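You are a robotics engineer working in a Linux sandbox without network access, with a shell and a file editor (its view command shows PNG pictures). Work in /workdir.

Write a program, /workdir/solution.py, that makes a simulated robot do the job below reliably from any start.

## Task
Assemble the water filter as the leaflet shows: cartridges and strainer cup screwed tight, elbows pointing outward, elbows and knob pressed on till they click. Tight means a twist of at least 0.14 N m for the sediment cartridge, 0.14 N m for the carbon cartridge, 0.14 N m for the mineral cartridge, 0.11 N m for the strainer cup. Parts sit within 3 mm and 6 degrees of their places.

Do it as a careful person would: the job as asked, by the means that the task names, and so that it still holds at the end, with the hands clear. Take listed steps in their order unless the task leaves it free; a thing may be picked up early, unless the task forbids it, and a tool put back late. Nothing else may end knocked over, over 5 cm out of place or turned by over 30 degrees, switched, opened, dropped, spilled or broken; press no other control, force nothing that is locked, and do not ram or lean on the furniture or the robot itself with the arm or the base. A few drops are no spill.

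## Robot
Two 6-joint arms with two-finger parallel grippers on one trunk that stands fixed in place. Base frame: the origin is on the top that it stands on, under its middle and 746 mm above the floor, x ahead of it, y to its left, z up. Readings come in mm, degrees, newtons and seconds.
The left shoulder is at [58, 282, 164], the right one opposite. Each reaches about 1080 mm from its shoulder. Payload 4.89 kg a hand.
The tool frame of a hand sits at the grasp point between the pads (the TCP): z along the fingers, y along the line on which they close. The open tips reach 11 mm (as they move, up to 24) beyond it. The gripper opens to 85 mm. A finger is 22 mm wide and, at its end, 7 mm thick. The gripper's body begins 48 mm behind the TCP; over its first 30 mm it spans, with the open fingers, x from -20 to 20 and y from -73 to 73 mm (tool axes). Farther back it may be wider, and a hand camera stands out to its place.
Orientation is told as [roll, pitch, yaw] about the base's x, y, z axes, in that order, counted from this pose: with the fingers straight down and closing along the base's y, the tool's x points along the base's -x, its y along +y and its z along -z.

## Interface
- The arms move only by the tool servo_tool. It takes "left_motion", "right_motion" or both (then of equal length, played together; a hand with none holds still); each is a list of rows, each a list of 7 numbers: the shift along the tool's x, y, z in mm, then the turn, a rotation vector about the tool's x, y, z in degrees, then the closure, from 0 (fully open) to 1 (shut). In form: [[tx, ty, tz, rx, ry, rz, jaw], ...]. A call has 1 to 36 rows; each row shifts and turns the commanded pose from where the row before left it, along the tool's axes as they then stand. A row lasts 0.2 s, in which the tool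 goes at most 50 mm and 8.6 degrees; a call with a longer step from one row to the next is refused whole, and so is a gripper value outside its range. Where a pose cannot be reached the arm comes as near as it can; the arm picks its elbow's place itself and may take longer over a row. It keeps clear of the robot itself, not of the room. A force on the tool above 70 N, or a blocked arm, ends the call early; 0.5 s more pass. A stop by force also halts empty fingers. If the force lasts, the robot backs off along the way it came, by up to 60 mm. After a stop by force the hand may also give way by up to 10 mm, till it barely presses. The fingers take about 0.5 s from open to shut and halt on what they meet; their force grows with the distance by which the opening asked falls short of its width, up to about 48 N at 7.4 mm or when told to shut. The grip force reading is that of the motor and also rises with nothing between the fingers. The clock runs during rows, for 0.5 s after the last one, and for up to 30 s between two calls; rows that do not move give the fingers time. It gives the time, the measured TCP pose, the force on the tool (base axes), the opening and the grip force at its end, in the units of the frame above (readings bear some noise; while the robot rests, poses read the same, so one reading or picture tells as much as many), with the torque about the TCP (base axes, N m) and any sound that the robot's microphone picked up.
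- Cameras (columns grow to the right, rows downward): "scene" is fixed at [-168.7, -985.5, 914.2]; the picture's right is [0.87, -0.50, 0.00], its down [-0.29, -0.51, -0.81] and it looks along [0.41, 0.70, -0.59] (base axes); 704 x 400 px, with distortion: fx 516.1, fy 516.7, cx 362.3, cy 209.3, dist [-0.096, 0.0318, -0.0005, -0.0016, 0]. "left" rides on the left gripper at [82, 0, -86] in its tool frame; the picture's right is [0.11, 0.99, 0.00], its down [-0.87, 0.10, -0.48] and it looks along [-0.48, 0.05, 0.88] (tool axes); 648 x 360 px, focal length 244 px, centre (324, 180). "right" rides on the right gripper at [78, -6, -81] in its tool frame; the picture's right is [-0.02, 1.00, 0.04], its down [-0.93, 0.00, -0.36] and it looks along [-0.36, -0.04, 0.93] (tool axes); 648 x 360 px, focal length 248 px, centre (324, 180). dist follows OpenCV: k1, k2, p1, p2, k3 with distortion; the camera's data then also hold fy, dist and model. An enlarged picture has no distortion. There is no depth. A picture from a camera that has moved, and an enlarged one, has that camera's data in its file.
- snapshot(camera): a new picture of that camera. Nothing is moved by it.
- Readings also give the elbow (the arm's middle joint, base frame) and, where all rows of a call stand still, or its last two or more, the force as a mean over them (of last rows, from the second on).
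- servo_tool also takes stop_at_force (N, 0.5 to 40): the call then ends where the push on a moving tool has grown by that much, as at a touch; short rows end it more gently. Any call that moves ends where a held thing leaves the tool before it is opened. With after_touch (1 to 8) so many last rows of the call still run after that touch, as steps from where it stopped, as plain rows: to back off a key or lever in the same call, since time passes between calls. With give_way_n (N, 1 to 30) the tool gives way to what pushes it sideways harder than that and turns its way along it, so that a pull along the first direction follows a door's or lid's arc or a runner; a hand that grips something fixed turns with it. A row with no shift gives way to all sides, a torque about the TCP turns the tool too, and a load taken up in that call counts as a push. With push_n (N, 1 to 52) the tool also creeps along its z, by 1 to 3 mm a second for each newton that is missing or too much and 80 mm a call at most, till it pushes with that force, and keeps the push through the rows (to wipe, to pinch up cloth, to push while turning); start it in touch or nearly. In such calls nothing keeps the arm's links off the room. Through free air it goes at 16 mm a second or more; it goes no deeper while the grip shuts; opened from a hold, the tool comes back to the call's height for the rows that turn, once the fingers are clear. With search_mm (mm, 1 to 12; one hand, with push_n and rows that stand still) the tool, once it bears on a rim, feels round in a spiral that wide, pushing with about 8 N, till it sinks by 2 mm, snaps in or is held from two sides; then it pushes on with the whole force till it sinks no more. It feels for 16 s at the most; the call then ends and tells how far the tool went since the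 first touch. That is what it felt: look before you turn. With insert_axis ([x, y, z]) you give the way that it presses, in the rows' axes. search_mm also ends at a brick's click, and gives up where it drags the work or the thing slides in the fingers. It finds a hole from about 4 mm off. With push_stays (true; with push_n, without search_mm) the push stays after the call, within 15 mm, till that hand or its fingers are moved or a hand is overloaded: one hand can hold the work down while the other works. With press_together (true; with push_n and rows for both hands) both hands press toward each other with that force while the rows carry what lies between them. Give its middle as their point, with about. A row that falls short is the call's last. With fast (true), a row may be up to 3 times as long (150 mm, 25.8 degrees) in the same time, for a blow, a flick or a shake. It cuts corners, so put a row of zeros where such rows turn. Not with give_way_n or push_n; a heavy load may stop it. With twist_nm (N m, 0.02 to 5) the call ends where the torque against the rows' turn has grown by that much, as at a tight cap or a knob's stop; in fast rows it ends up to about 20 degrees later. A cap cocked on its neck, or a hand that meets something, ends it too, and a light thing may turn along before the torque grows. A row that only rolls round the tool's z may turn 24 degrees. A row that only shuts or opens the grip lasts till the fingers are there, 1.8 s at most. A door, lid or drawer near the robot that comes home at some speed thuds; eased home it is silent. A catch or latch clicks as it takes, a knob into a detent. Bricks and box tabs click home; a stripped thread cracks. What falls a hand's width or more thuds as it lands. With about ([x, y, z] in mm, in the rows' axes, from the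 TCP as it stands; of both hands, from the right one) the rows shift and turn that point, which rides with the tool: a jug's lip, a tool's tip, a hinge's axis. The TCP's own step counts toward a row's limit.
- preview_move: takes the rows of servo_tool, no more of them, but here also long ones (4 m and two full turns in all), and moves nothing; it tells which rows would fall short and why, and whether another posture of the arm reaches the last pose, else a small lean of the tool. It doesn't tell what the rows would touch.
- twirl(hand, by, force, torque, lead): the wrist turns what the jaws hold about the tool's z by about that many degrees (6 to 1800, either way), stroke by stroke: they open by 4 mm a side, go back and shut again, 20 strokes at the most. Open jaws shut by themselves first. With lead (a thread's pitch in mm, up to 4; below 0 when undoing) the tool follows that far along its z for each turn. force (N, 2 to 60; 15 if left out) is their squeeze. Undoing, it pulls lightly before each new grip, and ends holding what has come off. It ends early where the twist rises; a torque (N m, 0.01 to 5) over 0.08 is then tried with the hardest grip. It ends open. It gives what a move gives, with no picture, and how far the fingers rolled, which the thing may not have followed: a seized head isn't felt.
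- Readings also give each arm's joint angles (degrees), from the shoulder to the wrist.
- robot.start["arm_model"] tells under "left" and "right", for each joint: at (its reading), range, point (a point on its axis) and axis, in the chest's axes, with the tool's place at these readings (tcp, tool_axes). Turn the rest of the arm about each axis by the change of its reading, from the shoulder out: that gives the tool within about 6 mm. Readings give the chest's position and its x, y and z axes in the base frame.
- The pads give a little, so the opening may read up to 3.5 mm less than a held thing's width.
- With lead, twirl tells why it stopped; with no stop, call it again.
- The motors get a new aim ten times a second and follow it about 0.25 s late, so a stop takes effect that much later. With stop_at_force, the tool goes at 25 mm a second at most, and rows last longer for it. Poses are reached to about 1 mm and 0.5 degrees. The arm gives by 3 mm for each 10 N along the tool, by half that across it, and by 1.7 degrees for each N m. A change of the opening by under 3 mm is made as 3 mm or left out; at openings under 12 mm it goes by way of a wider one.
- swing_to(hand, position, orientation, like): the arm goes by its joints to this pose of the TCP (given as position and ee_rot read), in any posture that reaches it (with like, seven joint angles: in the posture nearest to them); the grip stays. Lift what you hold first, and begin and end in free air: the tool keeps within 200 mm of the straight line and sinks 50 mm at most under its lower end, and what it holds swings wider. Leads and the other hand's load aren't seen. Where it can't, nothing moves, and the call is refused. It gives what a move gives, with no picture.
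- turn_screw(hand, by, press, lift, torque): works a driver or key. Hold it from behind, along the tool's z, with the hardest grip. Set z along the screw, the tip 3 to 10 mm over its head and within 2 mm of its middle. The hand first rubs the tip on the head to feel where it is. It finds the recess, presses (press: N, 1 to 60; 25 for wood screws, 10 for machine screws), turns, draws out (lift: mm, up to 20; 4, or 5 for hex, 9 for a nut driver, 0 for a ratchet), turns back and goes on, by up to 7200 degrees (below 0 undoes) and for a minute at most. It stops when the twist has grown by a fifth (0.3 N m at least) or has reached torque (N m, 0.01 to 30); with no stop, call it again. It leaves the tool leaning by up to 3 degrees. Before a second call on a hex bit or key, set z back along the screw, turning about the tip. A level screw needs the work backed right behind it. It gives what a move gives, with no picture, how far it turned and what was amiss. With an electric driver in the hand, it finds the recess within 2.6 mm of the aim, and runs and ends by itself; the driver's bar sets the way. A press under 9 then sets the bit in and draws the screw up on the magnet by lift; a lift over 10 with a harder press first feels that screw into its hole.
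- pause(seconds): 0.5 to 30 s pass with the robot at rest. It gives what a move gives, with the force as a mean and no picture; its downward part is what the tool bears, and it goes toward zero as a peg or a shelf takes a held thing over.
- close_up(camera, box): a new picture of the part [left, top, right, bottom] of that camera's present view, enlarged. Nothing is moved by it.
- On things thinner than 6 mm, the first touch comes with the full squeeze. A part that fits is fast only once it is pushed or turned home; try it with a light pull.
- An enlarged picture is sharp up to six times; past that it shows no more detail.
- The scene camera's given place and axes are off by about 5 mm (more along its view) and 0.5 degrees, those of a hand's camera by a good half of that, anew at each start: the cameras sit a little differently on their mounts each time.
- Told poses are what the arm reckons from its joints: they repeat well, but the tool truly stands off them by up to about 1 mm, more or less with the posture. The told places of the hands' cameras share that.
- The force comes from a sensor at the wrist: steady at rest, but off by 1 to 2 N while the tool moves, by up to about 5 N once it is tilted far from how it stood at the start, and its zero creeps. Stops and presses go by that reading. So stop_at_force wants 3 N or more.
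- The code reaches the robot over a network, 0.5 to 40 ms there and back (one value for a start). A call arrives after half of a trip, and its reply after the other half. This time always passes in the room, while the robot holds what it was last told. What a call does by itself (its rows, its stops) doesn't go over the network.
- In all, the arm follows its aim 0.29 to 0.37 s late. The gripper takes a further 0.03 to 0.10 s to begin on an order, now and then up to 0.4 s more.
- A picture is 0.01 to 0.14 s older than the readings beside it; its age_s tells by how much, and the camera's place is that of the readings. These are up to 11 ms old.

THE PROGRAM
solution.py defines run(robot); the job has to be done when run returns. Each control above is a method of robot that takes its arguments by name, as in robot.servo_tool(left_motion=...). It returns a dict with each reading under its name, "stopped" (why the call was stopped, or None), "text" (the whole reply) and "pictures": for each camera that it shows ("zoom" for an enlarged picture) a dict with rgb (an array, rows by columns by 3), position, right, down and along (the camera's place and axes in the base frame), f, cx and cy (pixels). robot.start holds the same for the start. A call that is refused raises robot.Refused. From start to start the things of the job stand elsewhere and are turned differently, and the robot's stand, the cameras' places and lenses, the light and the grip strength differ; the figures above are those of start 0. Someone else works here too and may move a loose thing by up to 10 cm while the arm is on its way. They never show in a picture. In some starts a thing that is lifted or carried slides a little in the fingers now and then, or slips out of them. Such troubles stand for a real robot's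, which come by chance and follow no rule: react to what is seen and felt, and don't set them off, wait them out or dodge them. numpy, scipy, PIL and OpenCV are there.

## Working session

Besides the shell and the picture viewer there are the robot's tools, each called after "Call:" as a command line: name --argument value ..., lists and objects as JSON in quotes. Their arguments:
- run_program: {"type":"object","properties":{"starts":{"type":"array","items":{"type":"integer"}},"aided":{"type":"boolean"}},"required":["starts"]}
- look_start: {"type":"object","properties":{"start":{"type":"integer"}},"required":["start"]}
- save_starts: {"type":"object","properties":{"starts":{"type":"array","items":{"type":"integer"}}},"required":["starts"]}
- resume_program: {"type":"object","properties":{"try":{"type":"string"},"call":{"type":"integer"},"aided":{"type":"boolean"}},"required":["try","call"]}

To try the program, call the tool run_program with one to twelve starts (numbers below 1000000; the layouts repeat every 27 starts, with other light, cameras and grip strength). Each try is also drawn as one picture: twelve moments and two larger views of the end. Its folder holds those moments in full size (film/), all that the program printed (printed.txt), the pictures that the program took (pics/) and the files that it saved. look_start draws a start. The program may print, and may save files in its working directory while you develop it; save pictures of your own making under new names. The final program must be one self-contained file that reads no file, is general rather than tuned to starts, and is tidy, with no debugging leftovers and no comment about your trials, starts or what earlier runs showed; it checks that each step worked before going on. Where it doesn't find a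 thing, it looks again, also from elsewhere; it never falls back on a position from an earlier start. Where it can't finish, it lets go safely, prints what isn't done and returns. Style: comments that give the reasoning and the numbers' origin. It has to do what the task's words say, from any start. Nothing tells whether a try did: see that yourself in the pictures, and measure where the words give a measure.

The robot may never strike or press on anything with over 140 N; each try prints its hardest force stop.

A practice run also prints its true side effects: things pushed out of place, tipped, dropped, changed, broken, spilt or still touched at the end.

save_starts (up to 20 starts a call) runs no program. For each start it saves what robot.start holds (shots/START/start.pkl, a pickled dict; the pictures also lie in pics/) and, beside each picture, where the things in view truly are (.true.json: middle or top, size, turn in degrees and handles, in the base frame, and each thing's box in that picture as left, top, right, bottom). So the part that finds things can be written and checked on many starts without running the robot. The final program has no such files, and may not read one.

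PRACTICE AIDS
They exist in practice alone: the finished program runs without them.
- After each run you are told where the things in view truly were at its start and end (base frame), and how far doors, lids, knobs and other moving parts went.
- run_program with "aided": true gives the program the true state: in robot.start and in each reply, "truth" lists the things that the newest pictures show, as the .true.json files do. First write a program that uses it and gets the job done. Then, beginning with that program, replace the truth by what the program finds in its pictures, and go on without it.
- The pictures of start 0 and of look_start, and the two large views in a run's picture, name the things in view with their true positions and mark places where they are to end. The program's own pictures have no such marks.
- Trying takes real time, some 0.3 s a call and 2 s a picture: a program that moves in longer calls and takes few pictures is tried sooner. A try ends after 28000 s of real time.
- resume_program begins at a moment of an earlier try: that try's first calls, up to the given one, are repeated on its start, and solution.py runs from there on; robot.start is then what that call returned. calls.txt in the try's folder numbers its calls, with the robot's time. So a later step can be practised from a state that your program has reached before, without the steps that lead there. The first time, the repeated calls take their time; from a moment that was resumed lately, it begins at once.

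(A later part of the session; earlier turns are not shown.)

```bash
cd /workdir; cat src/60_arms.py src/65_pilot.py src/70_look.py
```

```text
# ---------------------------------------------------------------------------
# Driving the arms
# ---------------------------------------------------------------------------

ROWS_PER_CALL = 36
STIFFNESS = 3.3  # N for each mm that the arm gives along the tool
TOUCH, BUMP = 4.0, 8.0  # N, meant and unmeant; the reading wanders by up to 2 while the tool moves


class Setback(Exception):
    """A step did not work out; the caller gets clear, looks again and retries."""


class NoWay(Setback):
    """A hand can't get to a pose. Nothing has moved."""


class Arms:
    """The robot's controls and its latest readings."""

    def __init__(self, robot):
        self.robot = robot
        self.readings = dict(robot.start)
        self.clicks = 0  # heard so far
        self.asked_opening = {hand: min(self.opening(hand), FULL_OPENING) for hand in HANDS}

    def call(self, control, **arguments):
        try:
            reply = getattr(self.robot, control)(**arguments)
        except self.robot.Refused as refusal:
            raise Setback(f"{control} was refused: {refusal}") from refusal
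        self.readings.update(reply)
        self.clicks += bool(re.search("heard:.*(snap|click)", reply["text"]))
        return reply

    @staticmethod
    def expect_free(reply):
        if reply["stopped"]:
            raise Setback(reply["stopped"])

    def tool(self, hand):
        turn = Rotation.from_euler("xyz", self.readings[f"{hand}_ee_rot"], degrees=True)
        return pose(turn.as_matrix() @ DOWN, self.readings[f"{hand}_position"])

    def joints(self, hand):
        """Reckoned from the pose where that works, since the angles read to 0.1 degree only."""
        joints = joints_for(hand, self.tool(hand))
        return np.delete(self.readings[f"{hand}_joint angles"], 2) if joints is None else joints

    def opening(self, hand):
        return self.readings[f"{hand}_gripper_width"]

    def force(self, hand):
        return np.array(self.readings[f"{hand}_contact_force"])

    def torque(self, hand):
        return np.array(self.readings[f"{hand}_torque"])

    def rows(self, hand, poses):
        jaw = float(np.clip(1 - self.asked_opening[hand] / FULL_OPENING, 0, 1))
        steps = [inverse(a) @ b for a, b in zip(poses, poses[1:])]
        return [np.r_[step[:3, 3], turn_vector(step[:3, :3]), jaw].tolist() for step in steps]

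    def follow(self, hand, poses, still=2, **options):
        """Goes through the poses, the first being the present one. Rows are steps from the pose
        last commanded, so a few still rows let the arm settle till its reading equals that."""
        rows = self.rows(hand, list(poses) + [poses[-1]] * still)
        reply = {"stopped": None}
        for first in range(0, len(rows), ROWS_PER_CALL):
            motion = {f"{hand}_motion": rows[first:first + ROWS_PER_CALL]}
            reply = self.call("servo_tool", **motion, **options)
            if reply["stopped"]:
                break
        return reply

    def line(self, hand, goal, step=20.0, turn=6.0, **options):
        """Straight to a pose, by at most `step` mm and `turn` degrees a row."""
        return self.follow(hand, straight(self.tool(hand), goal, step, turn), **options)

    def shift(self, hand, by, step=20.0, **options):
        return self.line(hand, shifted(self.tool(hand), by), step, **options)

    def jaws(self, hand, opening):
        self.asked_opening[hand] = min(opening, FULL_OPENING)
        return self.follow(hand, [self.tool(hand)])

    def reaches(self, hand, poses):
        """Whether the robot itself holds these poses, taken in turn from here, to be in reach."""
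        picks = np.unique(np.linspace(0, len(poses) - 1, ROWS_PER_CALL).round().astype(int))
        rows = self.rows(hand, [self.tool(hand)] + [poses[i] for i in picks])
        return "fall short" not in self.call("preview_move", **{f"{hand}_motion": rows})["text"]


def poses_along(hand, way, step=42.0, turn=8.0):
    """Tool poses a row apart along joint waypoints. The first and last row of each leg are
    halved, so that the arm neither jerks its load nor cuts the corner."""
    poses = [tool_pose(hand, way[0])]
    for start, goal in zip(way, way[1:]):
        shares = np.linspace(0, 1, 61)
        fine = [tool_pose(hand, start + share * (goal - start)) for share in shares]
        steps = [inverse(a) @ b for a, b in zip(fine, fine[1:])]
        used = np.cumsum([0] + [max(np.linalg.norm(s[:3, 3]) / step,
                                    np.linalg.norm(turn_vector(s[:3, :3])) / turn) for s in steps])
        if used[-1] > 1e-3:
            marks = spaced(0, used[-1], 1)
            marks = np.unique(np.r_[marks[1:], marks[1] / 2, used[-1] - marks[1] / 2])
            poses += [tool_pose(hand, start + share * (goal - start))
                      for share in np.interp(marks, used, shares)]
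    return poses


CRUISE = TALLEST + 55


class Pilot(Arms):
    """Takes the hands from place to place, round what is on the table."""

    def __init__(self, robot, table):
        super().__init__(robot)
        self.table = table
        self.cameras = {hand: Camera(robot.start["pictures"][hand], self.tool(hand)) for hand in HANDS}
        self.lenses = {hand: self.cameras[hand].mount[:3, 3].copy() for hand in HANDS}

    def room(self, hand, without=None, margin=0.0):
        return Room(hand, self.table.obstacles(without, margin), self.lenses, self.joints(OTHER[hand]))

    def draw_in(self):
        """The hands start out by the wall. They rise above the leaflet and come straight back."""
        for hand in HANDS:
            tool = self.tool(hand)
            tool[2, 3] = max(tool[2, 3], 330)
            self.line(hand, tool)
            tool[:2, 3] = 400, SIDE[hand] * 270
            self.line(hand, tool, step=40)

    def travel(self, hand, goal, held=None):
        """Brings the tool to a pose. Since a part may have been moved unseen, an empty hand passes
        above them all, and any hand comes down among them by feel. A held part (told in the tool's
        frame) goes low, so that it can't fall far."""
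        joints, cruise = joints_for(hand, goal), 0 if held else CRUISE
        room = self.room(hand, held and held.shape)
        ways = [] if joints is None else room.routes(self.joints(hand), joints, self.opening(hand), held and held.balls(), cruise)
        way = next((way for way in itertools.islice(ways, 8) if self.reaches(hand, poses_along(hand, way))), None)
        if way is None:
            raise NoWay(f"the {hand} hand finds no way")
        if held or goal[2, 3] < CRUISE - 20:
            self.expect_free(self.follow(hand, poses_along(hand, way[:-1]), still=0))
            self.expect_free(self.follow(hand, poses_along(hand, way[-2:], step=12), stop_at_force=BUMP))
        else:
            self.expect_free(self.follow(hand, poses_along(hand, way), still=3))

    def park(self, hand, swivel=0):
        if np.abs(self.joints(hand) - resting_joints(swivel)).max() > 2:
            self.travel(hand, tool_pose(hand, resting_joints(swivel)))

    def make_way_for(self, hand, swivel=0):
        """Parks the other arm; if this one is in its way, this one first."""
        try:
            self.park(OTHER[hand], swivel)
        except NoWay:
            self.park(hand)
            self.park(OTHER[hand], swivel)

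    def aim(self, hand, eye, target, yaw):
        """Brings the camera to about this place, with the target in the part of its picture that
        the fingers leave free. Tells whether there was a way."""
        mount, sight = self.cameras[hand].mount, unit(np.subtract(target, eye))
        for nearer, more in itertools.product((0, 30, 60), (0, 15, -15, 30, -30, 60, -60)):
            turn = rot(Z, yaw + more) @ DOWN
            turn = turn_onto(turn @ mount[:3, :3] @ [0, -0.21, 1], sight) @ turn
            goal = pose(turn, eye + nearer * sight - turn @ mount[:3, 3])
            if self.room(hand).gap_at(goal, self.opening(hand)) > 5:
                with contextlib.suppress(NoWay):
                    self.travel(hand, goal)
                    return True
        return False

    def photograph(self, hand, points, grain):
        """A view of these points at `grain` mm a pixel, made of as many close-ups as that takes."""
        camera, tool, other = self.cameras[hand], self.tool(hand), OTHER[hand]
        local = carry(inverse(tool @ camera.mount), points)
        pixels = local[:, :2] / np.maximum(local[:, 2:], 1) * camera.focal + camera.size / 2
        low, high = np.clip([pixels.min(axis=0), pixels.max(axis=0)], 0, camera.size)
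        tile = camera.size / np.clip(local[:, 2].mean() / camera.focal / grain, 1, 6)
        counts = np.maximum(np.ceil((high - low - 2) / (tile - 2)), 1)  # tiles overlap by two pixels
        first = (low + high - 2 - counts * (tile - 2)) / 2
        corners = np.clip(first + (tile - 2) * lattice(*map(np.arange, counts)), 0, camera.size - tile)
        pictures = [self.call("close_up", camera=hand, box=np.r_[corner, corner + tile].round(2).tolist())["pictures"]["zoom"]
                    for corner in corners]
        links = arm_links(hand, self.joints(hand))[:4] + arm_links(other, self.joints(other))
        fingers = gripper_boxes(self.opening(hand), self.lenses[hand])[:-1]
        return View(pictures, tool, camera, [block(tool, low, high) for low, high, _ in fingers] + [rod(*link) for link in links])


# ---------------------------------------------------------------------------
# Looking
# ---------------------------------------------------------------------------

WORK_AREA = np.array([(60, -260), (560, 340)])  # where the manifold is looked for: between the arms
# Camera places from the thing looked at, with the hand's yaw; for the left hand.
ROUND_MANIFOLD = [((0, 0, 300), -90), ((0, 150, 300), -20), ((-110, 0, 300), 10), ((60, 0, 330), 90)]
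ROUND_AREA = [((40, -210, 420), 80), ((170, 30, 420), 80), ((10, 0, 450), 80)]


def around(thing, margin):
    """Points that a picture has to take in, to show the thing with a margin."""
    return (thing.at(thing.shape.edges[::3, :3])[:, None] + margin * np.r_[spokes(4), [Z, -Z]]).reshape(-1, 3)


class Lookout:
    """Keeps the table up to date with the hands' cameras. The scene camera is of little use: it is
    far off, and often an arm stands in its way."""

    def __init__(self, pilot):
        self.pilot, self.table, self.calibrated = pilot, pilot.table, set()
        self.dice = np.random.default_rng(0)

    def tour(self, hand, target, stations):
        """Stops at each of the stations that the hand can reach."""
        self.pilot.make_way_for(hand)
        for eye, yaw in stations:
            if self.pilot.aim(hand, target + MIRROR[hand] @ eye, target, SIDE[hand] * yaw):
                yield

    def find_manifold(self):
        middle, turns = np.r_[WORK_AREA.mean(axis=0), 0], [rot(Z, yaw) for yaw in range(0, 360, 4)]
        spots = lattice(*(np.arange(low + 70, high - 70, 7) for low, high in WORK_AREA.T), [-5])
        known = self.table.things.get(MANIFOLD)
        for hand in HANDS:
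            for _ in self.tour(hand, middle, [((-20, 0, 450), 0), ((60, 90, 430), 60)]):
                views = [self.pilot.photograph(hand, lattice(*WORK_AREA.T, [0]), 1.2)]
                guesses = [guess for scale in ([known.scale] if known else (0.95, 1.04))
                           for guess in candidates(Thing(MANIFOLD, pose(), scale), turns, spots, views, 7, 5)]
                if known:
                    guesses = [known] + [guess.moved_to(shifted(guess.frame, (known.frame[2, 3] + 5) * Z)) for guess in guesses]
                sighting = best_fit(guesses, views, (5, 5, 0, 0, 0, 3, 0 if known else 0.03), COARSE)
                if sighting.quality > (SEEN if self.table.mounted else 0.3):
                    self.table.note(sighting.thing)
                    return
        raise Setback("the manifold is not to be seen")

    def find_leaflet(self, hand):
        """It faces the robot from the back of the table, and tells where the wall is."""
        target, region = np.array([520, 40, 60]), np.r_[lattice([400], [-330, 430], [0]), lattice([600], [-330, 430], [270])]
        views = [self.pilot.photograph(hand, region, 1.3) for _ in self.tour(hand, target, [((-230, 0, 360), 0), ((-180, 140, 400), -20)])]
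        spots = lattice(np.arange(330, 651, 10), np.arange(-260, 361, 10), [self.table.height()])
        if views:
            guesses = candidates(Thing(LEAFLET, pose(), 1), [rot(Z, yaw) for yaw in range(-120, -59, 2)], spots, views, 10, 12)
            sighting = best_fit(guesses, views, FLAT, COARSE)
            if sighting.quality > SEEN:
                self.table.note(sighting.thing)

    def calibrate(self, hand):
        """The camera sits about 3 mm and 0.3 degrees off its told place, too much for the fits of
        this kit. Seen from several sides, the manifold shows where it truly sits."""
        base = self.table.things[MANIFOLD]
        views = [self.pilot.photograph(hand, around(base, 12), 0.55)
                 for _ in self.tour(hand, base.frame[:3, 3], ROUND_MANIFOLD + ROUND_AREA)]
        if len(views) < 3:
            raise Setback("the manifold can't be seen from enough sides")
        base = fit(base, views, (5, 5, 5, 0, 0, 3, 0.03), (5, 5, 4, 4, 3, 3, 2, 2, 1.5, 1, 1, 0.7, 0.5, 0.5), remount=True)
        self.pilot.cameras[hand].cast = colour_cast(base, views)
        self.table.note(base)
        self.calibrated.add(hand)

    def scan(self, x, y):
        """An area round this point, and views of it from three sides. The viewpoints differ a
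        little from one time to the next, so that a wrong sighting does not come back."""
        hand = "left" if y > self.table.things[MANIFOLD].frame[1, 3] else "right"
        if hand not in self.calibrated:
            self.calibrate(hand)
        if LEAFLET not in self.table.things:
            self.find_leaflet(hand)
        middle = np.r_[self.dice.uniform(-15, 15, 2) + (x, y), 0]
        area = middle[:2] + np.array([(-290, -230), (270, 230)])
        return area, [self.pilot.photograph(hand, lattice(*area.T, [0]), 0.65)
                      for _ in self.tour(hand, middle, ROUND_AREA)]

    def survey(self):
        """Finds all loose things afresh: first beside the manifold, then what is still in doubt
        where it was last, from other viewpoints and farther out."""
        table, qualities = self.table, collections.defaultdict(lambda: SEEN)
        loose = [part for part in PARTS if part not in table.mounted]
        last = {shape: table.things.pop(shape) for shape in (*loose, *BOARDS) if shape in table.things}
        table.surveyed = False
        self.find_manifold()

        def rounds():
            y = table.things[MANIFOLD].frame[1, 3]
            yield [(300, y + 225), (300, y - 225)]
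            for part in loose:
                if part in last and qualities[part] < SURELY_SEEN:
                    yield [np.clip(last[part].middle()[:2], (280, -520), (400, 520))]
            yield [(360, y + 90), (360, y - 90)]
            if any(part not in table.things for part in loose):
                yield [(380, 520), (380, -520)]

        for middles in rounds():
            # Plain parts come last, when fewer places are left for them.
            in_doubt = sorted((part for part in loose if qualities[part] < SURELY_SEEN),
                              key=lambda part: (HUES.keys().isdisjoint(part.paints), -len(part.edges)))
            if not in_doubt:
                break
            scans = [self.scan(*middle) for middle in middles]
            for shape in in_doubt + [board for board in BOARDS if qualities[board] < SURELY_SEEN]:
                sightings = [table.sight(shape, area, views) for area, views in scans if views]
                for best in sorted(sightings, key=lambda sighting: sighting.weight)[-1:]:
                    if best.quality > qualities[shape]:
                        qualities[shape] = best.quality
                        table.note(best.thing)
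        table.surveyed = True

    def confirm(self, hand, guesses, freedom, grain, reaches=FINE):
        """A thing as a close-up shows it, near where it is thought to be."""
        shape = guesses[0].shape
        view = self.pilot.photograph(hand, around(guesses[0], 12), grain)
        sighting = best_fit(guesses, [view], freedom, reaches, self.table.solids(shape),
                            retries=4, painted=False)
        if sighting.quality < SEEN:
            raise Setback(f"the {shape.name} is not where it was thought to be")
        return sighting.thing

    def inspect(self, hand, shape):
        """A last look at a thing. One view can't tell its distance, so it keeps its height."""
        freedom, grain = (FLAT, 0.37) if shape is MANIFOLD else ((4, 4, 0.1, 2, 2, 8, 0), 0.25)
        self.table.note(self.confirm(hand, [self.table.things[shape]], freedom, grain))
        return self.table.things[shape]

    def inspect_seat(self, hand, part):
        """How a part sits on the manifold. Its port centres it, so one view tells its height."""
        return self.confirm(hand, self.table.on_port(part), (0.1, 0.1, 3, 1, 1, 8, 0), 0.25, FINE[2:])

    def inspect_hold(self, hand, held):
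        """How a part truly lies in the fingers. The pads centre it along y and keep it from turning
        much except about y. All is told in the tool's frame."""
        tool = self.pilot.tool(hand)
        view = self.pilot.photograph(hand, around(held.moved_to(tool @ held.frame), 8), 0.2)
        view.tool, view.blockers = pose(), [solid.placed(inverse(tool)) for solid in view.blockers]
        sighting = best_fit([held], [view], (2, 0.5, 0.3, 1.5, 4, 3, 0), retries=4, painted=False)
        if sighting.quality < SEEN:
            raise Setback(f"the {held.shape.name} is not held as it should be")
        return sighting.thing
```

```bash
cd /workdir; cat src/80_handle.py src/90_job.py src/45_table.py
```

```text
# ---------------------------------------------------------------------------
# Handling a part
# ---------------------------------------------------------------------------

PRESS = 54.0  # N; push fits take up to 45, and the robot stops at 70
DRAG = 25.0  # N; the bare manifold slides under about half of this
HOLD_DOWN = 12.0  # N; makes a thread catch, and keeps the loose manifold from turning along
SNUG, TIGHT = 0.1, 0.3  # N m; a free thread takes 0.03, and the task asks for at most 0.14


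class Handling:
    """Carries out one move, from reaching for the part to being clear of it again."""

    def __init__(self, lookout, move):
        self.lookout, self.pilot, self.table = lookout, lookout.pilot, lookout.table
        self.move, self.part, self.hand, self.grip = move, move.shape, move.hand, move.grip
        self.held = None  # the part in the tool's frame
        self.earlier_clicks = self.pilot.clicks

    def perform(self):
        pilot, hand, grip = self.pilot, self.hand, self.grip
        pilot.make_way_for(hand, self.move.swivel)
        pilot.jaws(hand, grip.opening)
        pilot.travel(hand, grip.tool(self.table.things[self.part].frame, HOVER))
        thing = self.lookout.inspect(hand, self.part)
        # If it lies otherwise than was planned for, the move is planned anew.
        if len(straight(pilot.tool(hand), grip.tool(thing.frame, HOVER), step=8, turn=8)) == 2:
            {"mount": self.mount, "put": self.put, "slide": self.slide}[self.move.kind](thing)

    def put(self, thing):
        with self.holding(thing), self.lifted(thing):
            self.carry_over(self.move.goal, LIFT)
            self.held = self.lookout.inspect_hold(self.hand, self.held)
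            self.lower(self.move.goal, 6)
            self.table.note(self.where())

    def slide(self, thing):
        """The arm gives under the friction, so a second stroke makes up for what is left."""
        with self.holding(thing):
            for _ in range(2):
                self.pilot.line(self.hand, self.move.goal @ inverse(self.held.frame), step=2, turn=1,
                                stop_at_force=DRAG if self.part is MANIFOLD else BUMP)
        self.table.note(thing.moved_to(self.move.goal))
        self.table.surveyed = False

    def mount(self, thing):
        table, part = self.table, self.part
        if part.fastening == "screwed" or not table.is_on_port(thing):
            with self.holding(thing):
                if not table.is_on_port(thing):
                    with self.lifted(thing):
                        self.offer()
                        self.sink()
                if part.fastening == "screwed":
                    self.screw()
        self.look_at_seat()
        if part.fastening == "pressed" and table.is_on_port(table.things[part]):
            self.press()
            self.look_at_seat()
        _, above, angle = table.misfit(table.things[part])
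        if above > 2 or angle > 5:  # the task's limits, less the error of measuring
            raise Setback(f"the {part.name} sits {above:.1f} mm high and {angle:.0f} degrees off")
        table.mounted.append(part)

    def look_at_seat(self):
        self.lookout.inspect(self.hand, MANIFOLD)
        self.table.note(self.lookout.inspect_seat(self.hand, self.part))

    def where(self):
        """The held part, in the base frame."""
        return self.held.moved_to(self.pilot.tool(self.hand) @ self.held.frame)

    def above_seat(self):
        return self.table.misfit(self.where())[1]

    def is_holding(self):
        """The pads give, so the opening may read up to 3.5 mm less than the width."""
        return -5 < self.pilot.opening(self.hand) - self.grip.width < 2.5

    def squeeze(self):
        """The thin mesh is spared the full force of the jaws."""
        self.pilot.jaws(self.hand, self.grip.width - 3 if self.part is MESH else 0)
        if not self.is_holding():
            raise Setback(f"the fingers missed the {self.part.name}")

    @contextlib.contextmanager
    def holding(self, thing):
        """Takes hold of the thing; whatever happens then, lets go of it and backs away."""
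        pilot, hand, grip = self.pilot, self.hand, self.grip
        try:
            pilot.expect_free(pilot.line(hand, grip.tool(thing.frame, HOVER - 10)))
            pilot.expect_free(pilot.line(hand, grip.tool(thing.frame), step=4, stop_at_force=BUMP))
            self.squeeze()
            hold = inverse(pilot.tool(hand)) @ thing.frame
            hold[1, 3] = grip.hold[1, 3]
            self.held = thing.moved_to(hold)
            yield
        finally:
            pilot.jaws(hand, grip.opening)
            pilot.shift(hand, -HOVER * pilot.tool(hand)[:3, 2], step=12)

    @contextlib.contextmanager
    def lifted(self, thing):
        """Lifts the held part. After a setback it is put back, rather than let go in the air."""
        self.pilot.expect_free(self.pilot.shift(self.hand, LIFT * Z, step=5, stop_at_force=BUMP))
        try:
            yield
        except Setback:
            if self.is_holding():
                self.pilot.shift(self.hand, LIFT * Z, step=8)
                self.carry_over(thing.frame, LIFT)
                self.lower(thing.frame, 20)
            raise

    def carry_over(self, frame, height):
        tool = shifted(frame @ inverse(self.held.frame), height * Z)
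        self.pilot.travel(self.hand, tool, self.held)
        if not self.is_holding():
            raise Setback(f"the {self.part.name} slipped out")

    def lower(self, frame, from_height):
        self.touch_down(frame @ inverse(self.held.frame), from_height)

    def touch_down(self, tool, from_height):
        """Goes to that height above this pose of the tool, then slowly on till something touches."""
        pilot, above = self.pilot, shifted(tool, from_height * Z)
        pilot.expect_free(pilot.line(self.hand, above, step=5, stop_at_force=BUMP))
        pilot.shift(self.hand, -(from_height + 3) * Z, step=1.5, stop_at_force=TOUCH)

    def offer(self):
        """Sets the part on its port. Seen from the same place, part and port share most errors."""
        on_manifold = inverse(self.table.things[MANIFOLD].frame) @ self.move.goal
        if self.part is CUP:
            self.check_mesh()
        self.carry_over(self.move.goal, 45)
        self.held = self.lookout.inspect_hold(self.hand, self.held)
        self.table.things[self.part] = self.where()
        goal = self.lookout.inspect(self.hand, MANIFOLD).frame @ on_manifold
        self.pilot.line(self.hand, shifted(goal @ inverse(self.held.frame), 40 * Z))
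        self.lower(goal, 17)

    def check_mesh(self):
        """The mesh is loose till the cup covers it, so someone may have taken it out. It shows from
        under the cup while that is still 100 mm up."""
        self.carry_over(self.move.goal, 100)
        self.table.things[CUP] = self.where()
        self.lookout.inspect(self.hand, MANIFOLD)
        self.table.mounted.remove(MESH)
        self.lookout.inspect_seat(self.hand, MESH)
        self.table.mounted.append(MESH)

    def sink(self):
        """A light push lets the chamfers guide the part in; failing that, it feels for the bore."""
        pilot, hand, entry = self.pilot, self.hand, self.part.entry * self.table.scale()
        if self.above_seat() > entry:
            pilot.follow(hand, [pilot.tool(hand)], still=10, push_n=BUMP)
        if self.above_seat() > entry:
            reply = pilot.follow(hand, [pilot.tool(hand)], push_n=BUMP, search_mm=4)
            if self.above_seat() > entry and "held from" not in reply["text"]:
                raise Setback(f"the {self.part.name} does not go onto its port")

    def press(self):
        """The part would slide between the pads, so the shut fingertips press on its top."""
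        pilot, hand = self.pilot, self.hand
        viewpoint, top = pilot.tool(hand), self.table.things[self.part].at(self.part.height() * Z)
        pilot.jaws(hand, 0)
        free_force = pilot.force(hand)[2]
        self.touch_down(pose(viewpoint[:3, :3], top + tip_reach(0) * Z), 6)
        for _ in range(14):
            missing = PRESS - (pilot.force(hand)[2] - free_force)
            if missing < 0 or pilot.clicks > self.earlier_clicks:
                break
            pilot.shift(hand, -min(2.5, 1 + missing / STIFFNESS) * Z)
        pilot.shift(hand, LIFT * Z, step=8)
        pilot.line(hand, viewpoint)
        pilot.jaws(hand, self.grip.opening)
        if pilot.clicks > self.earlier_clicks:
            self.table.clicked.add(self.part)
        if self.part not in self.table.clicked:
            raise Setback(f"the {self.part.name} does not click")

    def stroke_poses(self):
        """The tool's poses, 3 degrees apart, through the arc in which it can turn the part; and how
        many of them come before the present one. Its height suits the part all down the thread."""
        seat, room = self.table.seated(self.part), self.pilot.room(self.hand, self.part)
        grasped = self.where().at(self.part.grip_heights[0] * Z)
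        upright = self.grip.tool(pose(seat.frame[:3, :3], [*grasped[:2], seat.frame[2, 3] + 3]))
        yaw = heading(self.pilot.tool(self.hand)[:3, 0]) - heading(upright[:3, 0])

        def is_free(tool):
            return all(room.gap_at(shifted(tool, up * Z), self.grip.width + more) > LEAST_GAP
                       for up in (-3, 4) for more in (0, 7))

        back, on = (list(itertools.takewhile(is_free, (
            turned(upright, rot(Z, yaw + way * angle), grasped) for angle in range(3, 300, 3))))
            for way in (1, -1))
        return [*reversed(back), turned(upright, rot(Z, yaw), grasped), *on], len(back)

    def screw(self):
        """Strokes run quickly till the twist rises, as the seal is met; then slowly, since the arm
        stops late and the thread's end is hard."""
        pilot, hand = self.pilot, self.hand
        arc, first = self.stroke_poses()
        axis, turned_by, is_snug = self.where().at(self.part.grip_heights[0] * Z), 0, False
        while turned_by < 1500:  # the threads have about 2.2 turns, and may take one to catch
            start, angle = pilot.tool(hand), 3 * (len(arc) - 1 - first)
            steps = spaced(0, min(angle, 36), 1) if is_snug else spaced(0, angle, 8)
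            free_torque = pilot.torque(hand)[2]
            reply = pilot.follow(hand, [turned(start, rot(-Z, step), axis) for step in steps],
                                 still=0, push_n=HOLD_DOWN, twist_nm=TIGHT if is_snug else SNUG)
            # Weak jaws may slip round the part a little short of the twist that would stop them.
            if is_snug and (reply["stopped"] or pilot.torque(hand)[2] - free_torque > 0.8 * TIGHT):
                return
            is_snug |= bool(reply["stopped"])
            turned_by += max(steps[-1], 15)
            pilot.jaws(hand, self.grip.width + 7)
            roll = pilot.joints(hand)[5]
            reached = np.argmin([abs(joints_for(hand, tool)[5] - roll) for tool in arc])
            first = np.clip(len(arc) - 13, 0, reached) if is_snug else 0
            pilot.follow(hand, [pilot.tool(hand), *arc[reached:first:-2], arc[first]])
            self.squeeze()
        raise Setback(f"the {self.part.name} does not get tight")


# ---------------------------------------------------------------------------
# The job
# ---------------------------------------------------------------------------

MOVES_PER_PART = 14


class Fitter:
    """Mounts the parts one by one. After any setback it finds out afresh how things stand."""

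    def __init__(self, robot):
        self.table = Table()
        self.pilot = Pilot(robot, self.table)
        self.lookout = Lookout(self.pilot)

    def to_do(self):
        return [part for part in PARTS if part not in self.table.mounted]

    def get_clear(self):
        for hand in HANDS:
            rise = CRUISE + 10 - self.pilot.tool(hand)[2, 3]
            if rise > 0:
                self.pilot.shift(hand, rise * Z)

    def moves(self, part):
        table, lenses = self.table, self.pilot.lenses
        if not table.mounted and not leaves_room(table, lenses, table.things[MANIFOLD].frame, 3):
            yield from manifold_slides(table, lenses)
        yield from Planner(table, lenses, part).moves()

    def advance(self, part, setbacks):
        """Makes the next move for this part. After repeated setbacks it is not the first choice."""
        if not self.table.surveyed:
            self.get_clear()
            self.lookout.survey()
        if part not in self.table.things:
            raise Setback(f"the {part.name} is not to be seen")
        moves = self.moves(part)
        favourites = list(itertools.islice(moves, max(1, 3 * setbacks - 2)))
        for move in itertools.islice(itertools.chain(reversed(favourites), moves), 30):
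            with contextlib.suppress(NoWay):
                Handling(self.lookout, move).perform()
                return
        raise Setback(f"no hand gets at the {part.name}")

    def assemble(self):
        self.pilot.draw_in()
        moves, setbacks = collections.Counter(), collections.Counter()
        while self.to_do() and max(moves.values(), default=0) < MOVES_PER_PART:
            part = self.to_do()[0]
            try:
                self.advance(part, setbacks[part])
            except Setback as setback:
                print(f"Setback: {setback}.")
                setbacks[part] += 1
                self.table.surveyed = False
            moves[part] += part not in self.table.mounted
        self.get_clear()


def run(robot):
    fitter = Fitter(robot)
    fitter.assemble()
    missing = ", ".join(part.name for part in fitter.to_do())
    print(f"Not done: {missing}." if missing else "The filter is assembled.")


# ---------------------------------------------------------------------------
# What is known of the table
# ---------------------------------------------------------------------------

SEEN = 0.1  # the least quality of a sighting that is believed
SURELY_SEEN = 0.2  # wrong fits stay below this
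ALL_TURNS = Rotation.random(600, random_state=0).as_matrix()
TALLEST = 135.0  # the top of a large cartridge that stands on its board


def squared(thing, noise=5.0):
    """A resting part without what is noise in its fit: if it stands, it stands straight, and a
    round one, whose roll can't be seen, has its x level."""
    turn, axis = thing.frame[:3, :3], thing.frame[:3, 2]
    if not noise < thing.lean() < 180 - noise:
        axis = np.sign(axis[2]) * Z
    if thing.shape.spout is None:
        level = unit(np.cross(Z, axis) + 1e-6 * X)
        squaring = np.c_[level, np.cross(axis, level), axis] @ turn.T
    else:
        squaring = turn_onto(turn[:, 2], axis)
    return thing.moved_to(turned(thing.frame, squaring, thing.middle()))


class Table:
    """The things as they were last seen."""

    def __init__(self):
        self.things = {}  # by shape
        self.mounted = []  # the parts that are done; they go with the manifold
        self.clicked = set()
        self.surveyed = False  # if not, a loose part may be anywhere

    def height(self):
        return self.things[MANIFOLD].frame[2, 3]

    def scale(self):
        return self.things[MANIFOLD].scale

    def seated(self, part):
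        """The part as it is to sit on the manifold."""
        base = self.things[MANIFOLD]
        return Thing(part, pose(base.frame[:3, :3] @ rot(Z, part.spout or 0), base.at(part.seat)), base.scale)

    def on_port(self, part):
        """The part at each stage of its way from the rim of its port to its seat."""
        seated = self.seated(part)
        return [seated.moved_to(shifted(seated.frame, up * Z)) for up in (0, 3, 6, 9, 12)]

    def misfit(self, thing):
        """How far a part is from its seat: mm to the side, mm above and degrees."""
        off = inverse(self.seated(thing.shape).frame) @ thing.frame
        angle = thing.lean() if thing.shape.spout is None else np.linalg.norm(turn_vector(off[:3, :3]))
        return np.linalg.norm(off[:2, 3]), off[2, 3], angle

    def is_on_port(self, thing):
        aside, above, angle = self.misfit(thing)
        return aside < 4 and above < thing.shape.entry * thing.scale and angle < 5

    def note(self, thing):
        self.things[thing.shape] = squared(thing) if thing.shape in PARTS else thing
        self.things.update({part: self.seated(part) for part in self.mounted})

    def solids(self, without=None):
        return [solid for shape, thing in self.things.items() if shape is not without for solid in thing.solids()]

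    def walls(self):
        """The wall runs close behind the leaflet's stand, askew by up to 7 degrees either way.
        Till the leaflet is seen, the arms keep out of where the two may stand."""
        if LEAFLET not in self.things:
            return [block(pose(), (490, -330, 0), (FAR, 440, 200)), block(pose(), (530, -330, 0), (FAR, 440, 275)),
                    block(pose(), (590, -FAR, -FAR), (FAR, FAR, FAR))]
        foot = self.things[LEAFLET].at((0, 210, 0))
        return [block(pose(rot(Z, skew), foot), (0, -FAR, -FAR), (FAR, FAR, FAR)) for skew in (-7, 7)]

    def obstacles(self, without=None, margin=0.0):
        """What an arm has to keep off, all but the faces that things lie on padded by the margin.
        A margin below zero lets the fingers nudge loose parts."""
        floor = self.height() if self.surveyed else TALLEST
        solids = self.walls() + [block(pose(), (-FAR, -FAR, -FAR), (FAR, FAR, floor))]
        for shape, thing in self.things.items():
            if shape in BOARDS:
                solids += thing.solids()[:1] + thing.solids(np.clip(margin, 0, 1.5))[1:]
            elif shape is not without:
                solids += thing.solids(margin if shape in PARTS and shape not in self.mounted else max(margin, 0))
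        return solids

    def spots(self, shape, area, step, heights):
        """Places in the area (two corners) on which a part could rest without being in something."""
        spots = lattice(*(np.arange(low, high, step) for low, high in np.transpose(area)), self.height() + self.scale() * np.array(heights))
        on_deck = Obstacles(self.things[MANIFOLD].solids()[:1]).distances(spots)[0] < 8
        spots = spots[on_deck | (spots[:, 2] < self.height() + DECK / 2)]
        for other in self.things.keys() - {shape, *BOARDS}:
            spots = spots[Obstacles(self.things[other].solids()).distances(spots + 8 * Z).min(axis=0) > 0]
        return spots

    def is_possible(self, thing):
        """Whether the thing would neither stick in the table or in another thing."""
        others = Obstacles([solid for shape, other in self.things.items()
                            if shape is not thing.shape and shape not in BOARDS for solid in other.solids()])
        return (thing.surface()[:, 2].min() > self.height() - 4
                and np.mean(others.distances(thing.surface()).min(axis=0) < 0) < 0.15)

    def sight(self, shape, area, views):
        """The best sighting of a part or board in this area. A part may also be on its port."""
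        model, others = Thing(shape, pose(), self.scale()), self.solids(shape)
        if shape in BOARDS:
            turns = [rot(Z, yaw) for yaw in range(0, 360, 4)]
            guesses = candidates(model, turns, self.spots(shape, area, 7, [0]), views, 7, 12)
            return best_fit(guesses, views, FLAT, COARSE, others)

        def best_among(turns, spots, known):
            guesses = [fit(guess, views, reaches=FINE[:3])
                       for guess in candidates(model, turns, spots, views, step, 14)]
            return best_fit([*filter(self.is_possible, guesses), *known], views, FREE, FINE[1:],
                            others, retries=3)

        step = 1 + shape.spacing
        spots = self.spots(shape, area, step, [0, BOARD_TOP, DECK])
        sighting = best_among(shape.rests(), spots, self.on_port(shape))
        if sighting.quality < SEEN:
            return sighting
        # Once its place is known, it is tried every way round: it may lean on an edge or a peg.
        x, y, _ = sighting.thing.middle()
        low, near = sighting.thing.surface()[:, 2].min(), step * np.arange(-3, 4)
        spots = lattice(x + near, y + near, np.maximum(low + near[2:-1], self.height()))
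        sighting = best_among(ALL_TURNS, spots, [sighting.thing])
        if 20 < sighting.thing.lean() < 160:
            return sighting
        # What seems to stand askew more likely stands straight, unless that fits much worse.
        rival = best_fit([squared(sighting.thing, 20)], views, UPRIGHT, FINE, others, retries=6)
        return rival if rival.weight > 0.85 * sighting.weight else sighting
```

```bash
cd /workdir; cat src/00_head.py src/10_geom.py src/15_solids.py src/20_shapes.py src/30_kin.py
```

```text
"""Assembles the water filter in the order of its leaflet."""
import collections
import contextlib
import functools
import itertools
import math
import re

import cv2
import numpy as np
from scipy.spatial.transform import Rotation


# ---------------------------------------------------------------------------
# Poses (4 x 4 matrices in the base frame; mm and degrees throughout)
# ---------------------------------------------------------------------------

X, Y, Z = np.eye(3)
DOWN = np.diag([-1.0, 1.0, -1.0])  # the tool's axes when its orientation reads zero


def unit(v):
    return v / np.maximum(np.linalg.norm(v, axis=-1, keepdims=True), 1e-9)


def rot_by(turn_vector):
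    return cv2.Rodrigues(np.radians(turn_vector))[0]


def rot(axis, degrees):
    return rot_by(degrees * unit(np.asarray(axis, float)))


def pose(turn=np.eye(3), place=(0, 0, 0)):
    frame = np.eye(4)
    frame[:3, :3], frame[:3, 3] = turn, place
    return frame


def inverse(frame):
    return pose(frame[:3, :3].T, -frame[:3, :3].T @ frame[:3, 3])


def carry(frame, points):
    """Points given in a frame, told in the frame's parent."""
    return np.asarray(points, float) @ frame[:3, :3].T + frame[:3, 3]


def shifted(frame, by):
    return pose(frame[:3, :3], frame[:3, 3] + by)


def turned(frame, turn, about):
    return pose(turn @ frame[:3, :3], about + turn @ (frame[:3, 3] - about))


def turn_vector(turn):
    return Rotation.from_matrix(turn).as_rotvec(degrees=True)


def angle_between(a, b):
    return math.degrees(math.acos(np.clip(unit(a) @ unit(b), -1, 1)))


def turn_onto(a, b):
    """The smallest turn that takes direction a to direction b."""
    return rot(np.cross(a, b), angle_between(a, b))


def heading(v):
    return math.degrees(math.atan2(v[1], v[0]))


def wrapped(degrees):
    return (degrees + 180) % 360 - 180


def lattice(*axes):
    return np.stack(np.meshgrid(*axes, indexing="ij"), -1).reshape(-1, len(axes)).astype(float)


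def spaced(low, high, step):
    """Even steps from low to high, both included, none longer than step."""
    return np.linspace(low, high, math.ceil(np.linalg.norm(np.subtract(high, low)) / step) + 1)


def straight(start, goal, step, turn):
    """Poses from start to goal, at most `step` mm and `turn` degrees apart."""
    shift = goal[:3, 3] - start[:3, 3]
    spin = turn_vector(goal[:3, :3] @ start[:3, :3].T)
    count = max(1, math.ceil(max(np.linalg.norm(shift) / step, np.linalg.norm(spin) / turn)))
    return [pose(rot_by(share * spin) @ start[:3, :3],
                 start[:3, 3] + share * shift) for share in np.linspace(0, 1, count + 1)]


# ---------------------------------------------------------------------------
# Solids: what is in the way of a hand or of a line of sight
# ---------------------------------------------------------------------------

FAR = 3000.0


class Solid:
    """A box whose upright edges are rounded by `radius` and that is padded all round by `skin`.
    With no length and width it is a cylinder (radius) or a capsule (skin). Lines of sight see a
    cylinder as a cone whose radius grows by `taper` for each mm of height."""

    def __init__(self, frame, half, radius=0.0, skin=0.0, taper=0.0):
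        self.frame, self.half = frame, np.array(half, float)
        self.radius, self.skin, self.taper = radius, skin, taper

    def placed(self, frame, scale=1.0, padding=0.0):
        return Solid(frame @ pose(self.frame[:3, :3], scale * self.frame[:3, 3]), scale * self.half,
                     scale * self.radius, scale * self.skin + padding, self.taper)


def block(frame, low, high):
    return Solid(frame @ pose(place=np.add(low, high) / 2), np.subtract(high, low) / 2)


def drum(frame, radius, low, high, taper=0.0):
    return Solid(frame @ pose(place=(low + high) / 2 * Z), (high - low) / 2 * Z, radius, 0, taper)


def rod(a, b, radius):
    along = unit(b - a)
    across = unit(np.cross(along, [0.3, 0.5, 0.7]))
    frame = pose(np.c_[across, np.cross(along, across), along], (a + b) / 2)
    return Solid(frame, np.linalg.norm(b - a) / 2 * Z, skin=radius)


def corner_distance(a, b):
    return np.sqrt(np.maximum(a, 0) ** 2 + np.maximum(b, 0) ** 2) + np.minimum(np.maximum(a, b), 0)


class Obstacles:
    """Many solids, packed so that one array operation deals with all of them."""

    def __init__(self, solids):
        self.axes = np.array([s.frame[:3, :3] for s in solids], np.float32)
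        self.origin = np.array([s.frame[:3, 3] @ s.frame[:3, :3] for s in solids], np.float32)
        self.half = np.array([s.half for s in solids], np.float32)
        self.radius, self.skin, self.taper = np.array(
            [(s.radius, s.skin, s.taper) for s in solids], np.float32).T

    def distances(self, points, which=slice(None)):
        """Signed distance of each solid (rows) to each point (columns)."""
        local = np.asarray(points, np.float32) @ self.axes[which] - self.origin[which, None]
        over = np.abs(local) - self.half[which, None]
        flat = corner_distance(over[..., 0], over[..., 1]) - self.radius[which, None]
        return corner_distance(flat, over[..., 2]) - self.skin[which, None]

    def gap(self, balls, enough=30.0):
        """The least room between these balls (x, y, z, radius) and the solids, up to `enough`."""
        middle = balls[:, :3].mean(axis=0)
        extent = (np.linalg.norm(balls[:, :3] - middle, axis=1) + balls[:, 3]).max()
        near = self.distances(middle[None])[:, 0] < extent + enough
        if not near.any():
            return enough
        return min(enough, float((self.distances(balls[:, :3], near) - balls[:, 3]).min()))

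    def hide(self, points, eyes, shrink=0.1):
        """Which points a solid hides from their eyes. Solids shrink a little, so that points on
        their surface stay in sight."""
        start = np.asarray(points, np.float32) @ self.axes - self.origin[:, None]
        way = np.asarray(eyes - points, np.float32) @ self.axes + np.float32(1e-6)
        is_round = ~self.half[:, :2].any(axis=1)
        extent = self.half + self.skin[:, None] - shrink + np.outer(is_round, [FAR, FAR, 0])
        middle, spread = -start / way, extent[:, None].astype(np.float32) / np.abs(way)
        enter = np.maximum.reduce([*(middle - spread).T, 0 * middle.T[0]]).T
        leave = np.minimum.reduce([*(middle + spread).T, 0 * middle.T[0] + 1]).T
        # Along the line, (distance from the axis)^2 - (the cone's radius)^2 is a t^2 + 2 b t + c.
        girth = np.where(is_round, self.radius + self.skin - shrink, 2 * FAR)[:, None]
        girth, growth = girth + self.taper[:, None] * start[..., 2], self.taper[:, None] * way[..., 2]
        a = way[..., 0] ** 2 + way[..., 1] ** 2 - growth ** 2
        b = start[..., 0] * way[..., 0] + start[..., 1] * way[..., 1] - girth * growth
        c = start[..., 0] ** 2 + start[..., 1] ** 2 - girth ** 2
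        t = np.array([enter, leave, np.clip(-b / np.maximum(a, 1e-6), enter, leave)])
        return ((enter < leave) & ((a * t + 2 * b) * t + c < 0).any(axis=0)).any(axis=0)


# ---------------------------------------------------------------------------
# What the things look like
# ---------------------------------------------------------------------------

class Shape:
    """A thing's edges, colours and solids in its own frame, whose origin is under its foot."""

    def __init__(self, name, spacing):
        self.name, self.spacing = name, spacing  # spacing: mm between the samples of an edge
        self.edges = np.zeros((0, 6))  # point, direction
        self.flanks = np.zeros((0, 8))  # of round faces: point on the axis, axis, radius, taper
        self.spots, self.paints = np.zeros((0, 3)), []
        self.surface, self.solids = np.zeros((1, 3)), []

    def add_slab(self, frame, half_x, half_y, thickness):
        """A slab whose top face lies round the frame's origin."""
        self.solids.append(block(frame, (-half_x, -half_y, -thickness), (half_x, half_y, 0)))
        corners = carry(frame, np.array([(1, 1, 0), (-1, 1, 0), (-1, -1, 0), (1, -1, 0)]) * [half_x, half_y, 0])
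        for a, b in zip(corners, np.roll(corners, 1, axis=0)):
            self.edges = np.r_[self.edges, [[*point, *unit(b - a)] for point in between(a, b, self.spacing)]]

    def add_ring(self, frame, radius, z):
        out = spokes(max(12, round(math.tau * radius / self.spacing)))
        ring = np.c_[carry(frame, radius * out + z * Z), np.cross(Z, out) @ frame[:3, :3].T]
        self.edges = np.r_[self.edges, ring]

    def add_spots(self, points, paint):
        self.spots = np.r_[self.spots, points]
        self.paints += [paint] * len(points)

    def add_turned(self, frame, outline):
        """A body of revolution about the frame's z. The outline runs upward by its corners
        (radius, z, paint of the face that follows); every corner shows as a ring."""
        for (r0, z0, paint), (r1, z1, _) in zip(outline, outline[1:] + outline[-1:]):
            if r0:
                self.add_ring(frame, r0, z0)
            if z1 > z0:
                taper = (r1 - r0) / (z1 - z0)
                self.solids.append(drum(frame, (r0 + r1) / 2, z0, z1, taper))
                for r, z in between((r0, z0), (r1, z1), self.spacing):
                    self.flanks = np.r_[self.flanks, [[*carry(frame, z * Z), *frame[:3, 2], r, taper]]]
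                for r, z in spaced((r0, z0), (r1, z1), 2.5 * self.spacing):
                    self.surface = np.r_[self.surface, carry(frame, r * spokes(24) + z * Z)]
            if paint:
                for r, z in between((r0, z0), (r1, z1), 3 * self.spacing):
                    self.add_spots(carry(frame, r * spokes(math.ceil(2 * r / self.spacing)) + z * Z), paint)

    def height(self):
        return self.edges[:, 2].max()

    def outline(self, eyes):
        """Edge points, their directions and whether they show, for each of several eyes. A round
        face adds the two lines along which the line of sight grazes it."""
        foot, axis, radius, taper = np.split(self.flanks, [3, 6, 7], axis=1)
        sight = eyes[:, None] - foot
        along = (sight * axis).sum(axis=-1, keepdims=True)
        toward = sight - along * axis
        cosine = (radius + taper * along) / np.maximum(np.linalg.norm(toward, axis=-1, keepdims=True), 1e-6)
        grazed = np.abs(cosine[..., 0]) < 1
        aside = np.sqrt(np.maximum(1 - cosine ** 2, 0)) * np.cross(axis, unit(toward))
        rows = [np.broadcast_to(self.edges, (len(eyes), *self.edges.shape))]
        for out in (cosine * unit(toward) + aside, cosine * unit(toward) - aside):
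            rows.append(np.concatenate([foot + radius * out, unit(axis + taper * out)], axis=-1))
        points, directions = np.split(np.concatenate(rows, axis=1), 2, axis=-1)
        shows = np.c_[np.ones((len(eyes), len(self.edges)), bool), grazed, grazed]
        return points, directions, shows & self.in_sight(points, eyes)

    def in_sight(self, points, eyes):
        points, eyes = np.broadcast_arrays(points, eyes[:, None])
        hidden = Obstacles(self.solids).hide(points.reshape(-1, 3), eyes.reshape(-1, 3))
        return ~hidden.reshape(points.shape[:2])


def spokes(count):
    angles = np.arange(count) * math.tau / count
    return np.c_[np.cos(angles), np.sin(angles), np.zeros(count)]


def between(a, b, step):
    points = spaced(np.array(a, float), b, step)
    return (points[1:] + points[:-1]) / 2


class Thing:
    """A shape at a place. The whole kit comes larger or smaller by one common scale."""

    def __init__(self, shape, frame, scale):
        self.shape, self.frame, self.scale = shape, frame, scale

    def at(self, points):
        return carry(self.frame, self.scale * np.asarray(points, float))

    def moved_to(self, frame):
        return Thing(self.shape, frame, self.scale)

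    def middle(self):
        return self.at(self.shape.height() / 2 * Z)

    def surface(self):
        return self.at(self.shape.surface)

    def resting(self, turn):
        """Its frame when it is turned so and rests on the base frame's origin."""
        tipped = self.moved_to(pose(turn))
        return pose(turn, -np.r_[tipped.middle()[:2], tipped.surface()[:, 2].min()])

    def balls(self):
        return np.c_[self.surface(), np.full(len(self.shape.surface), 2)]

    def lean(self):
        return angle_between(self.frame[:3, 2], Z)

    def solids(self, padding=0.0):
        return [solid.placed(self.frame, self.scale, padding) for solid in self.shape.solids]

# ---------------------------------------------------------------------------
# The arms: joints, and the room that links and gripper take
# ---------------------------------------------------------------------------

HANDS = ("left", "right")
OTHER = {"left": "right", "right": "left"}
SIDE = {"left": 1, "right": -1}
MIRROR = {hand: np.diag([1.0, SIDE[hand], 1.0]) for hand in HANDS}
FULL_OPENING = 85.0

# The left arm, as robot.start["arm_model"] describes it; the right one is its mirror image.
ARM_ROOT = np.array([60.0, 420.0, 164.0])
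UPPER_ARM, FOREARM, WRIST_LINK, TOOL_LENGTH = 425.0, 392.0, 100.0, 242.0
UPPER_ARM_ASIDE, FOREARM_ASIDE, WRIST_ASIDE = 138.0, 7.0, 134.0
# The model's ranges less a reserve. The fifth joint stays off 0 and 180, where the wrist locks.
JOINT_LOW = np.array([-120.0, -70.0, 12.0, -60.0, 22.0, -172.0])
JOINT_HIGH = np.array([120.0, 105.0, 153.0, 265.0, 158.0, 172.0])


def arm_frames(joints):
    """Of the left arm: its plane's axes, the elbow and wrist in them, and the wrist's axes."""
    lean, bend = np.radians([joints[1], joints[1] + joints[2]])
    plane = rot(Z, -joints[0])
    elbow = UPPER_ARM * np.array([math.sin(lean), 0, math.cos(lean)])
    wrist = elbow + FOREARM * np.array([math.sin(bend), 0, math.cos(bend)])
    return plane, elbow, wrist, plane @ rot(Y, joints[1] + joints[2] - joints[3])


def tool_pose(hand, joints):
    plane, _, wrist, axes = arm_frames(joints)
    turn = axes @ rot(X, joints[4] - 90) @ rot(Z, joints[5]) @ DOWN
    place = (ARM_ROOT + plane @ (wrist - WRIST_ASIDE * Y) + WRIST_LINK * axes[:, 0]
             + TOOL_LENGTH * turn[:, 2])
    return pose(MIRROR[hand] @ turn @ MIRROR[hand], MIRROR[hand] @ place)


def joints_for(hand, tool):
    """The joint angles for a tool pose, elbow up and wrist unflipped; None if out of reach."""
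    turn = MIRROR[hand] @ tool[:3, :3] @ MIRROR[hand]
    centre = MIRROR[hand] @ tool[:3, 3] - TOOL_LENGTH * turn[:, 2] - ARM_ROOT
    ahead_squared = centre[0] ** 2 + centre[1] ** 2 - WRIST_ASIDE ** 2
    if ahead_squared < 100.0 ** 2:  # nearer to its own axis the first joint would whip round
        return None
    ahead = math.sqrt(ahead_squared)
    swivel = heading(centre) + heading([ahead, WRIST_ASIDE])
    rest = rot(Z, -swivel) @ turn @ DOWN
    pitch = math.atan2(rest[0, 2], rest[2, 2])
    out, up = ahead - WRIST_LINK * math.cos(pitch), centre[2] + WRIST_LINK * math.sin(pitch)
    cosine = (out ** 2 + up ** 2 - UPPER_ARM ** 2 - FOREARM ** 2) / (2 * UPPER_ARM * FOREARM)
    if abs(cosine) > 1:
        return None
    bend = math.acos(cosine)
    lean = math.atan2(out, up) - math.atan2(FOREARM * math.sin(bend), UPPER_ARM + FOREARM * cosine)
    joints = np.degrees([math.radians(wrapped(-swivel)), lean, bend, lean + bend - pitch,
                         math.acos(np.clip(rest[1, 2], -1, 1)), math.atan2(rest[1, 0], rest[1, 1])])
    return joints if np.all((joints >= JOINT_LOW) & (joints <= JOINT_HIGH)) else None


def tip_reach(opening):
    """How far the fingertips stand beyond the TCP. They swing on links of 57 mm; this gives
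    the data sheet's 11 mm when open and 24 mm when shut."""
    return math.sqrt(57.15 ** 2 - (opening / 2 - 5.5) ** 2) - 32.6


def gripper_boxes(opening, lens):
    """The gripper as boxes (low corner, high corner, safety margin) in the tool's axes, pads
    first. Sizes are the data sheet's or were read off pictures of one hand by the other."""
    tip, half = tip_reach(opening), opening / 2
    finger = [((-11, half, tip - 38), (11, half + 7, tip), 0),  # pad
              ((-11, half + 7, tip - 38), (11, half + 13, tip - 6), 0),  # its backing
              ((-16, half, tip - 55), (16, half + 31, tip - 38), 2),  # knuckle
              ((-18, 0, -66), (18, max(half + 31, half / 2 + 50), min(tip - 55, -40)), 2),  # links
              ((-20, 0, -96), (20, 63 + half / 6, -66), 2)]  # cranks
    boxes = []
    for low, high, margin in finger:
        boxes.append((np.array(low, float), np.array(high, float), margin))
        boxes.append((np.array([low[0], -high[1], low[2]], float),
                      np.array([high[0], -low[1], high[2]], float), margin))
    boxes.append((np.array([-54.0, -16, -122]), np.array([-20.0, 16, -84]), 3))  # plug housing
    boxes.append((lens + [-40, -15, -38], lens + [17, 15, 3], 6))  # camera and bracket
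    return boxes


def gripper_points(opening, lens):
    """Rows of (x, y, z, radius) that cover the gripper; close-set on the fingers."""
    rows = []
    for low, high, margin in gripper_boxes(opening, lens):
        points = lattice(*(spaced(a, b, 12 if margin else 4.5) for a, b in zip(low, high)))
        points = points[np.any((points == low) | (points == high), axis=1)]
        rows.append(np.c_[points, np.full(len(points), margin)])
    rows.append([(0, 0, z, 41) for z in range(-118, -200, -16)])  # round body, 75 mm across
    return np.vstack(rows)


def arm_links(hand, joints):
    """The links as (end, end, radius): shoulder, upper arm, elbow, forearm, three of the wrist."""
    plane, elbow, wrist, axes = arm_frames(joints)

    def at(point, aside):
        return ARM_ROOT + plane @ (point - aside * Y)

    centre = at(wrist, WRIST_ASIDE) + WRIST_LINK * axes[:, 0]
    along = -(axes @ rot(X, joints[4] - 90))[:, 2]
    links = [(ARM_ROOT, at(0 * X, 172), 66),
             (at(0 * X, UPPER_ARM_ASIDE), at(elbow, UPPER_ARM_ASIDE), 54),
             (at(elbow, 160), at(elbow, FOREARM_ASIDE), 62),
             (at(elbow, FOREARM_ASIDE), at(wrist, FOREARM_ASIDE), 42),
             (at(wrist, -15), at(wrist, WRIST_ASIDE), 44),
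             (at(wrist, WRIST_ASIDE) - 20 * axes[:, 0], centre, 44),
             (centre - 32 * along, centre + 50 * along, 44)]
    return [(MIRROR[hand] @ a, MIRROR[hand] @ b, radius) for a, b, radius in links]


def link_balls(links):
    return np.vstack([np.c_[points, np.full(len(points), radius)]
                      for points, radius in ((spaced(a, b, 30), r) for a, b, r in links)])
```

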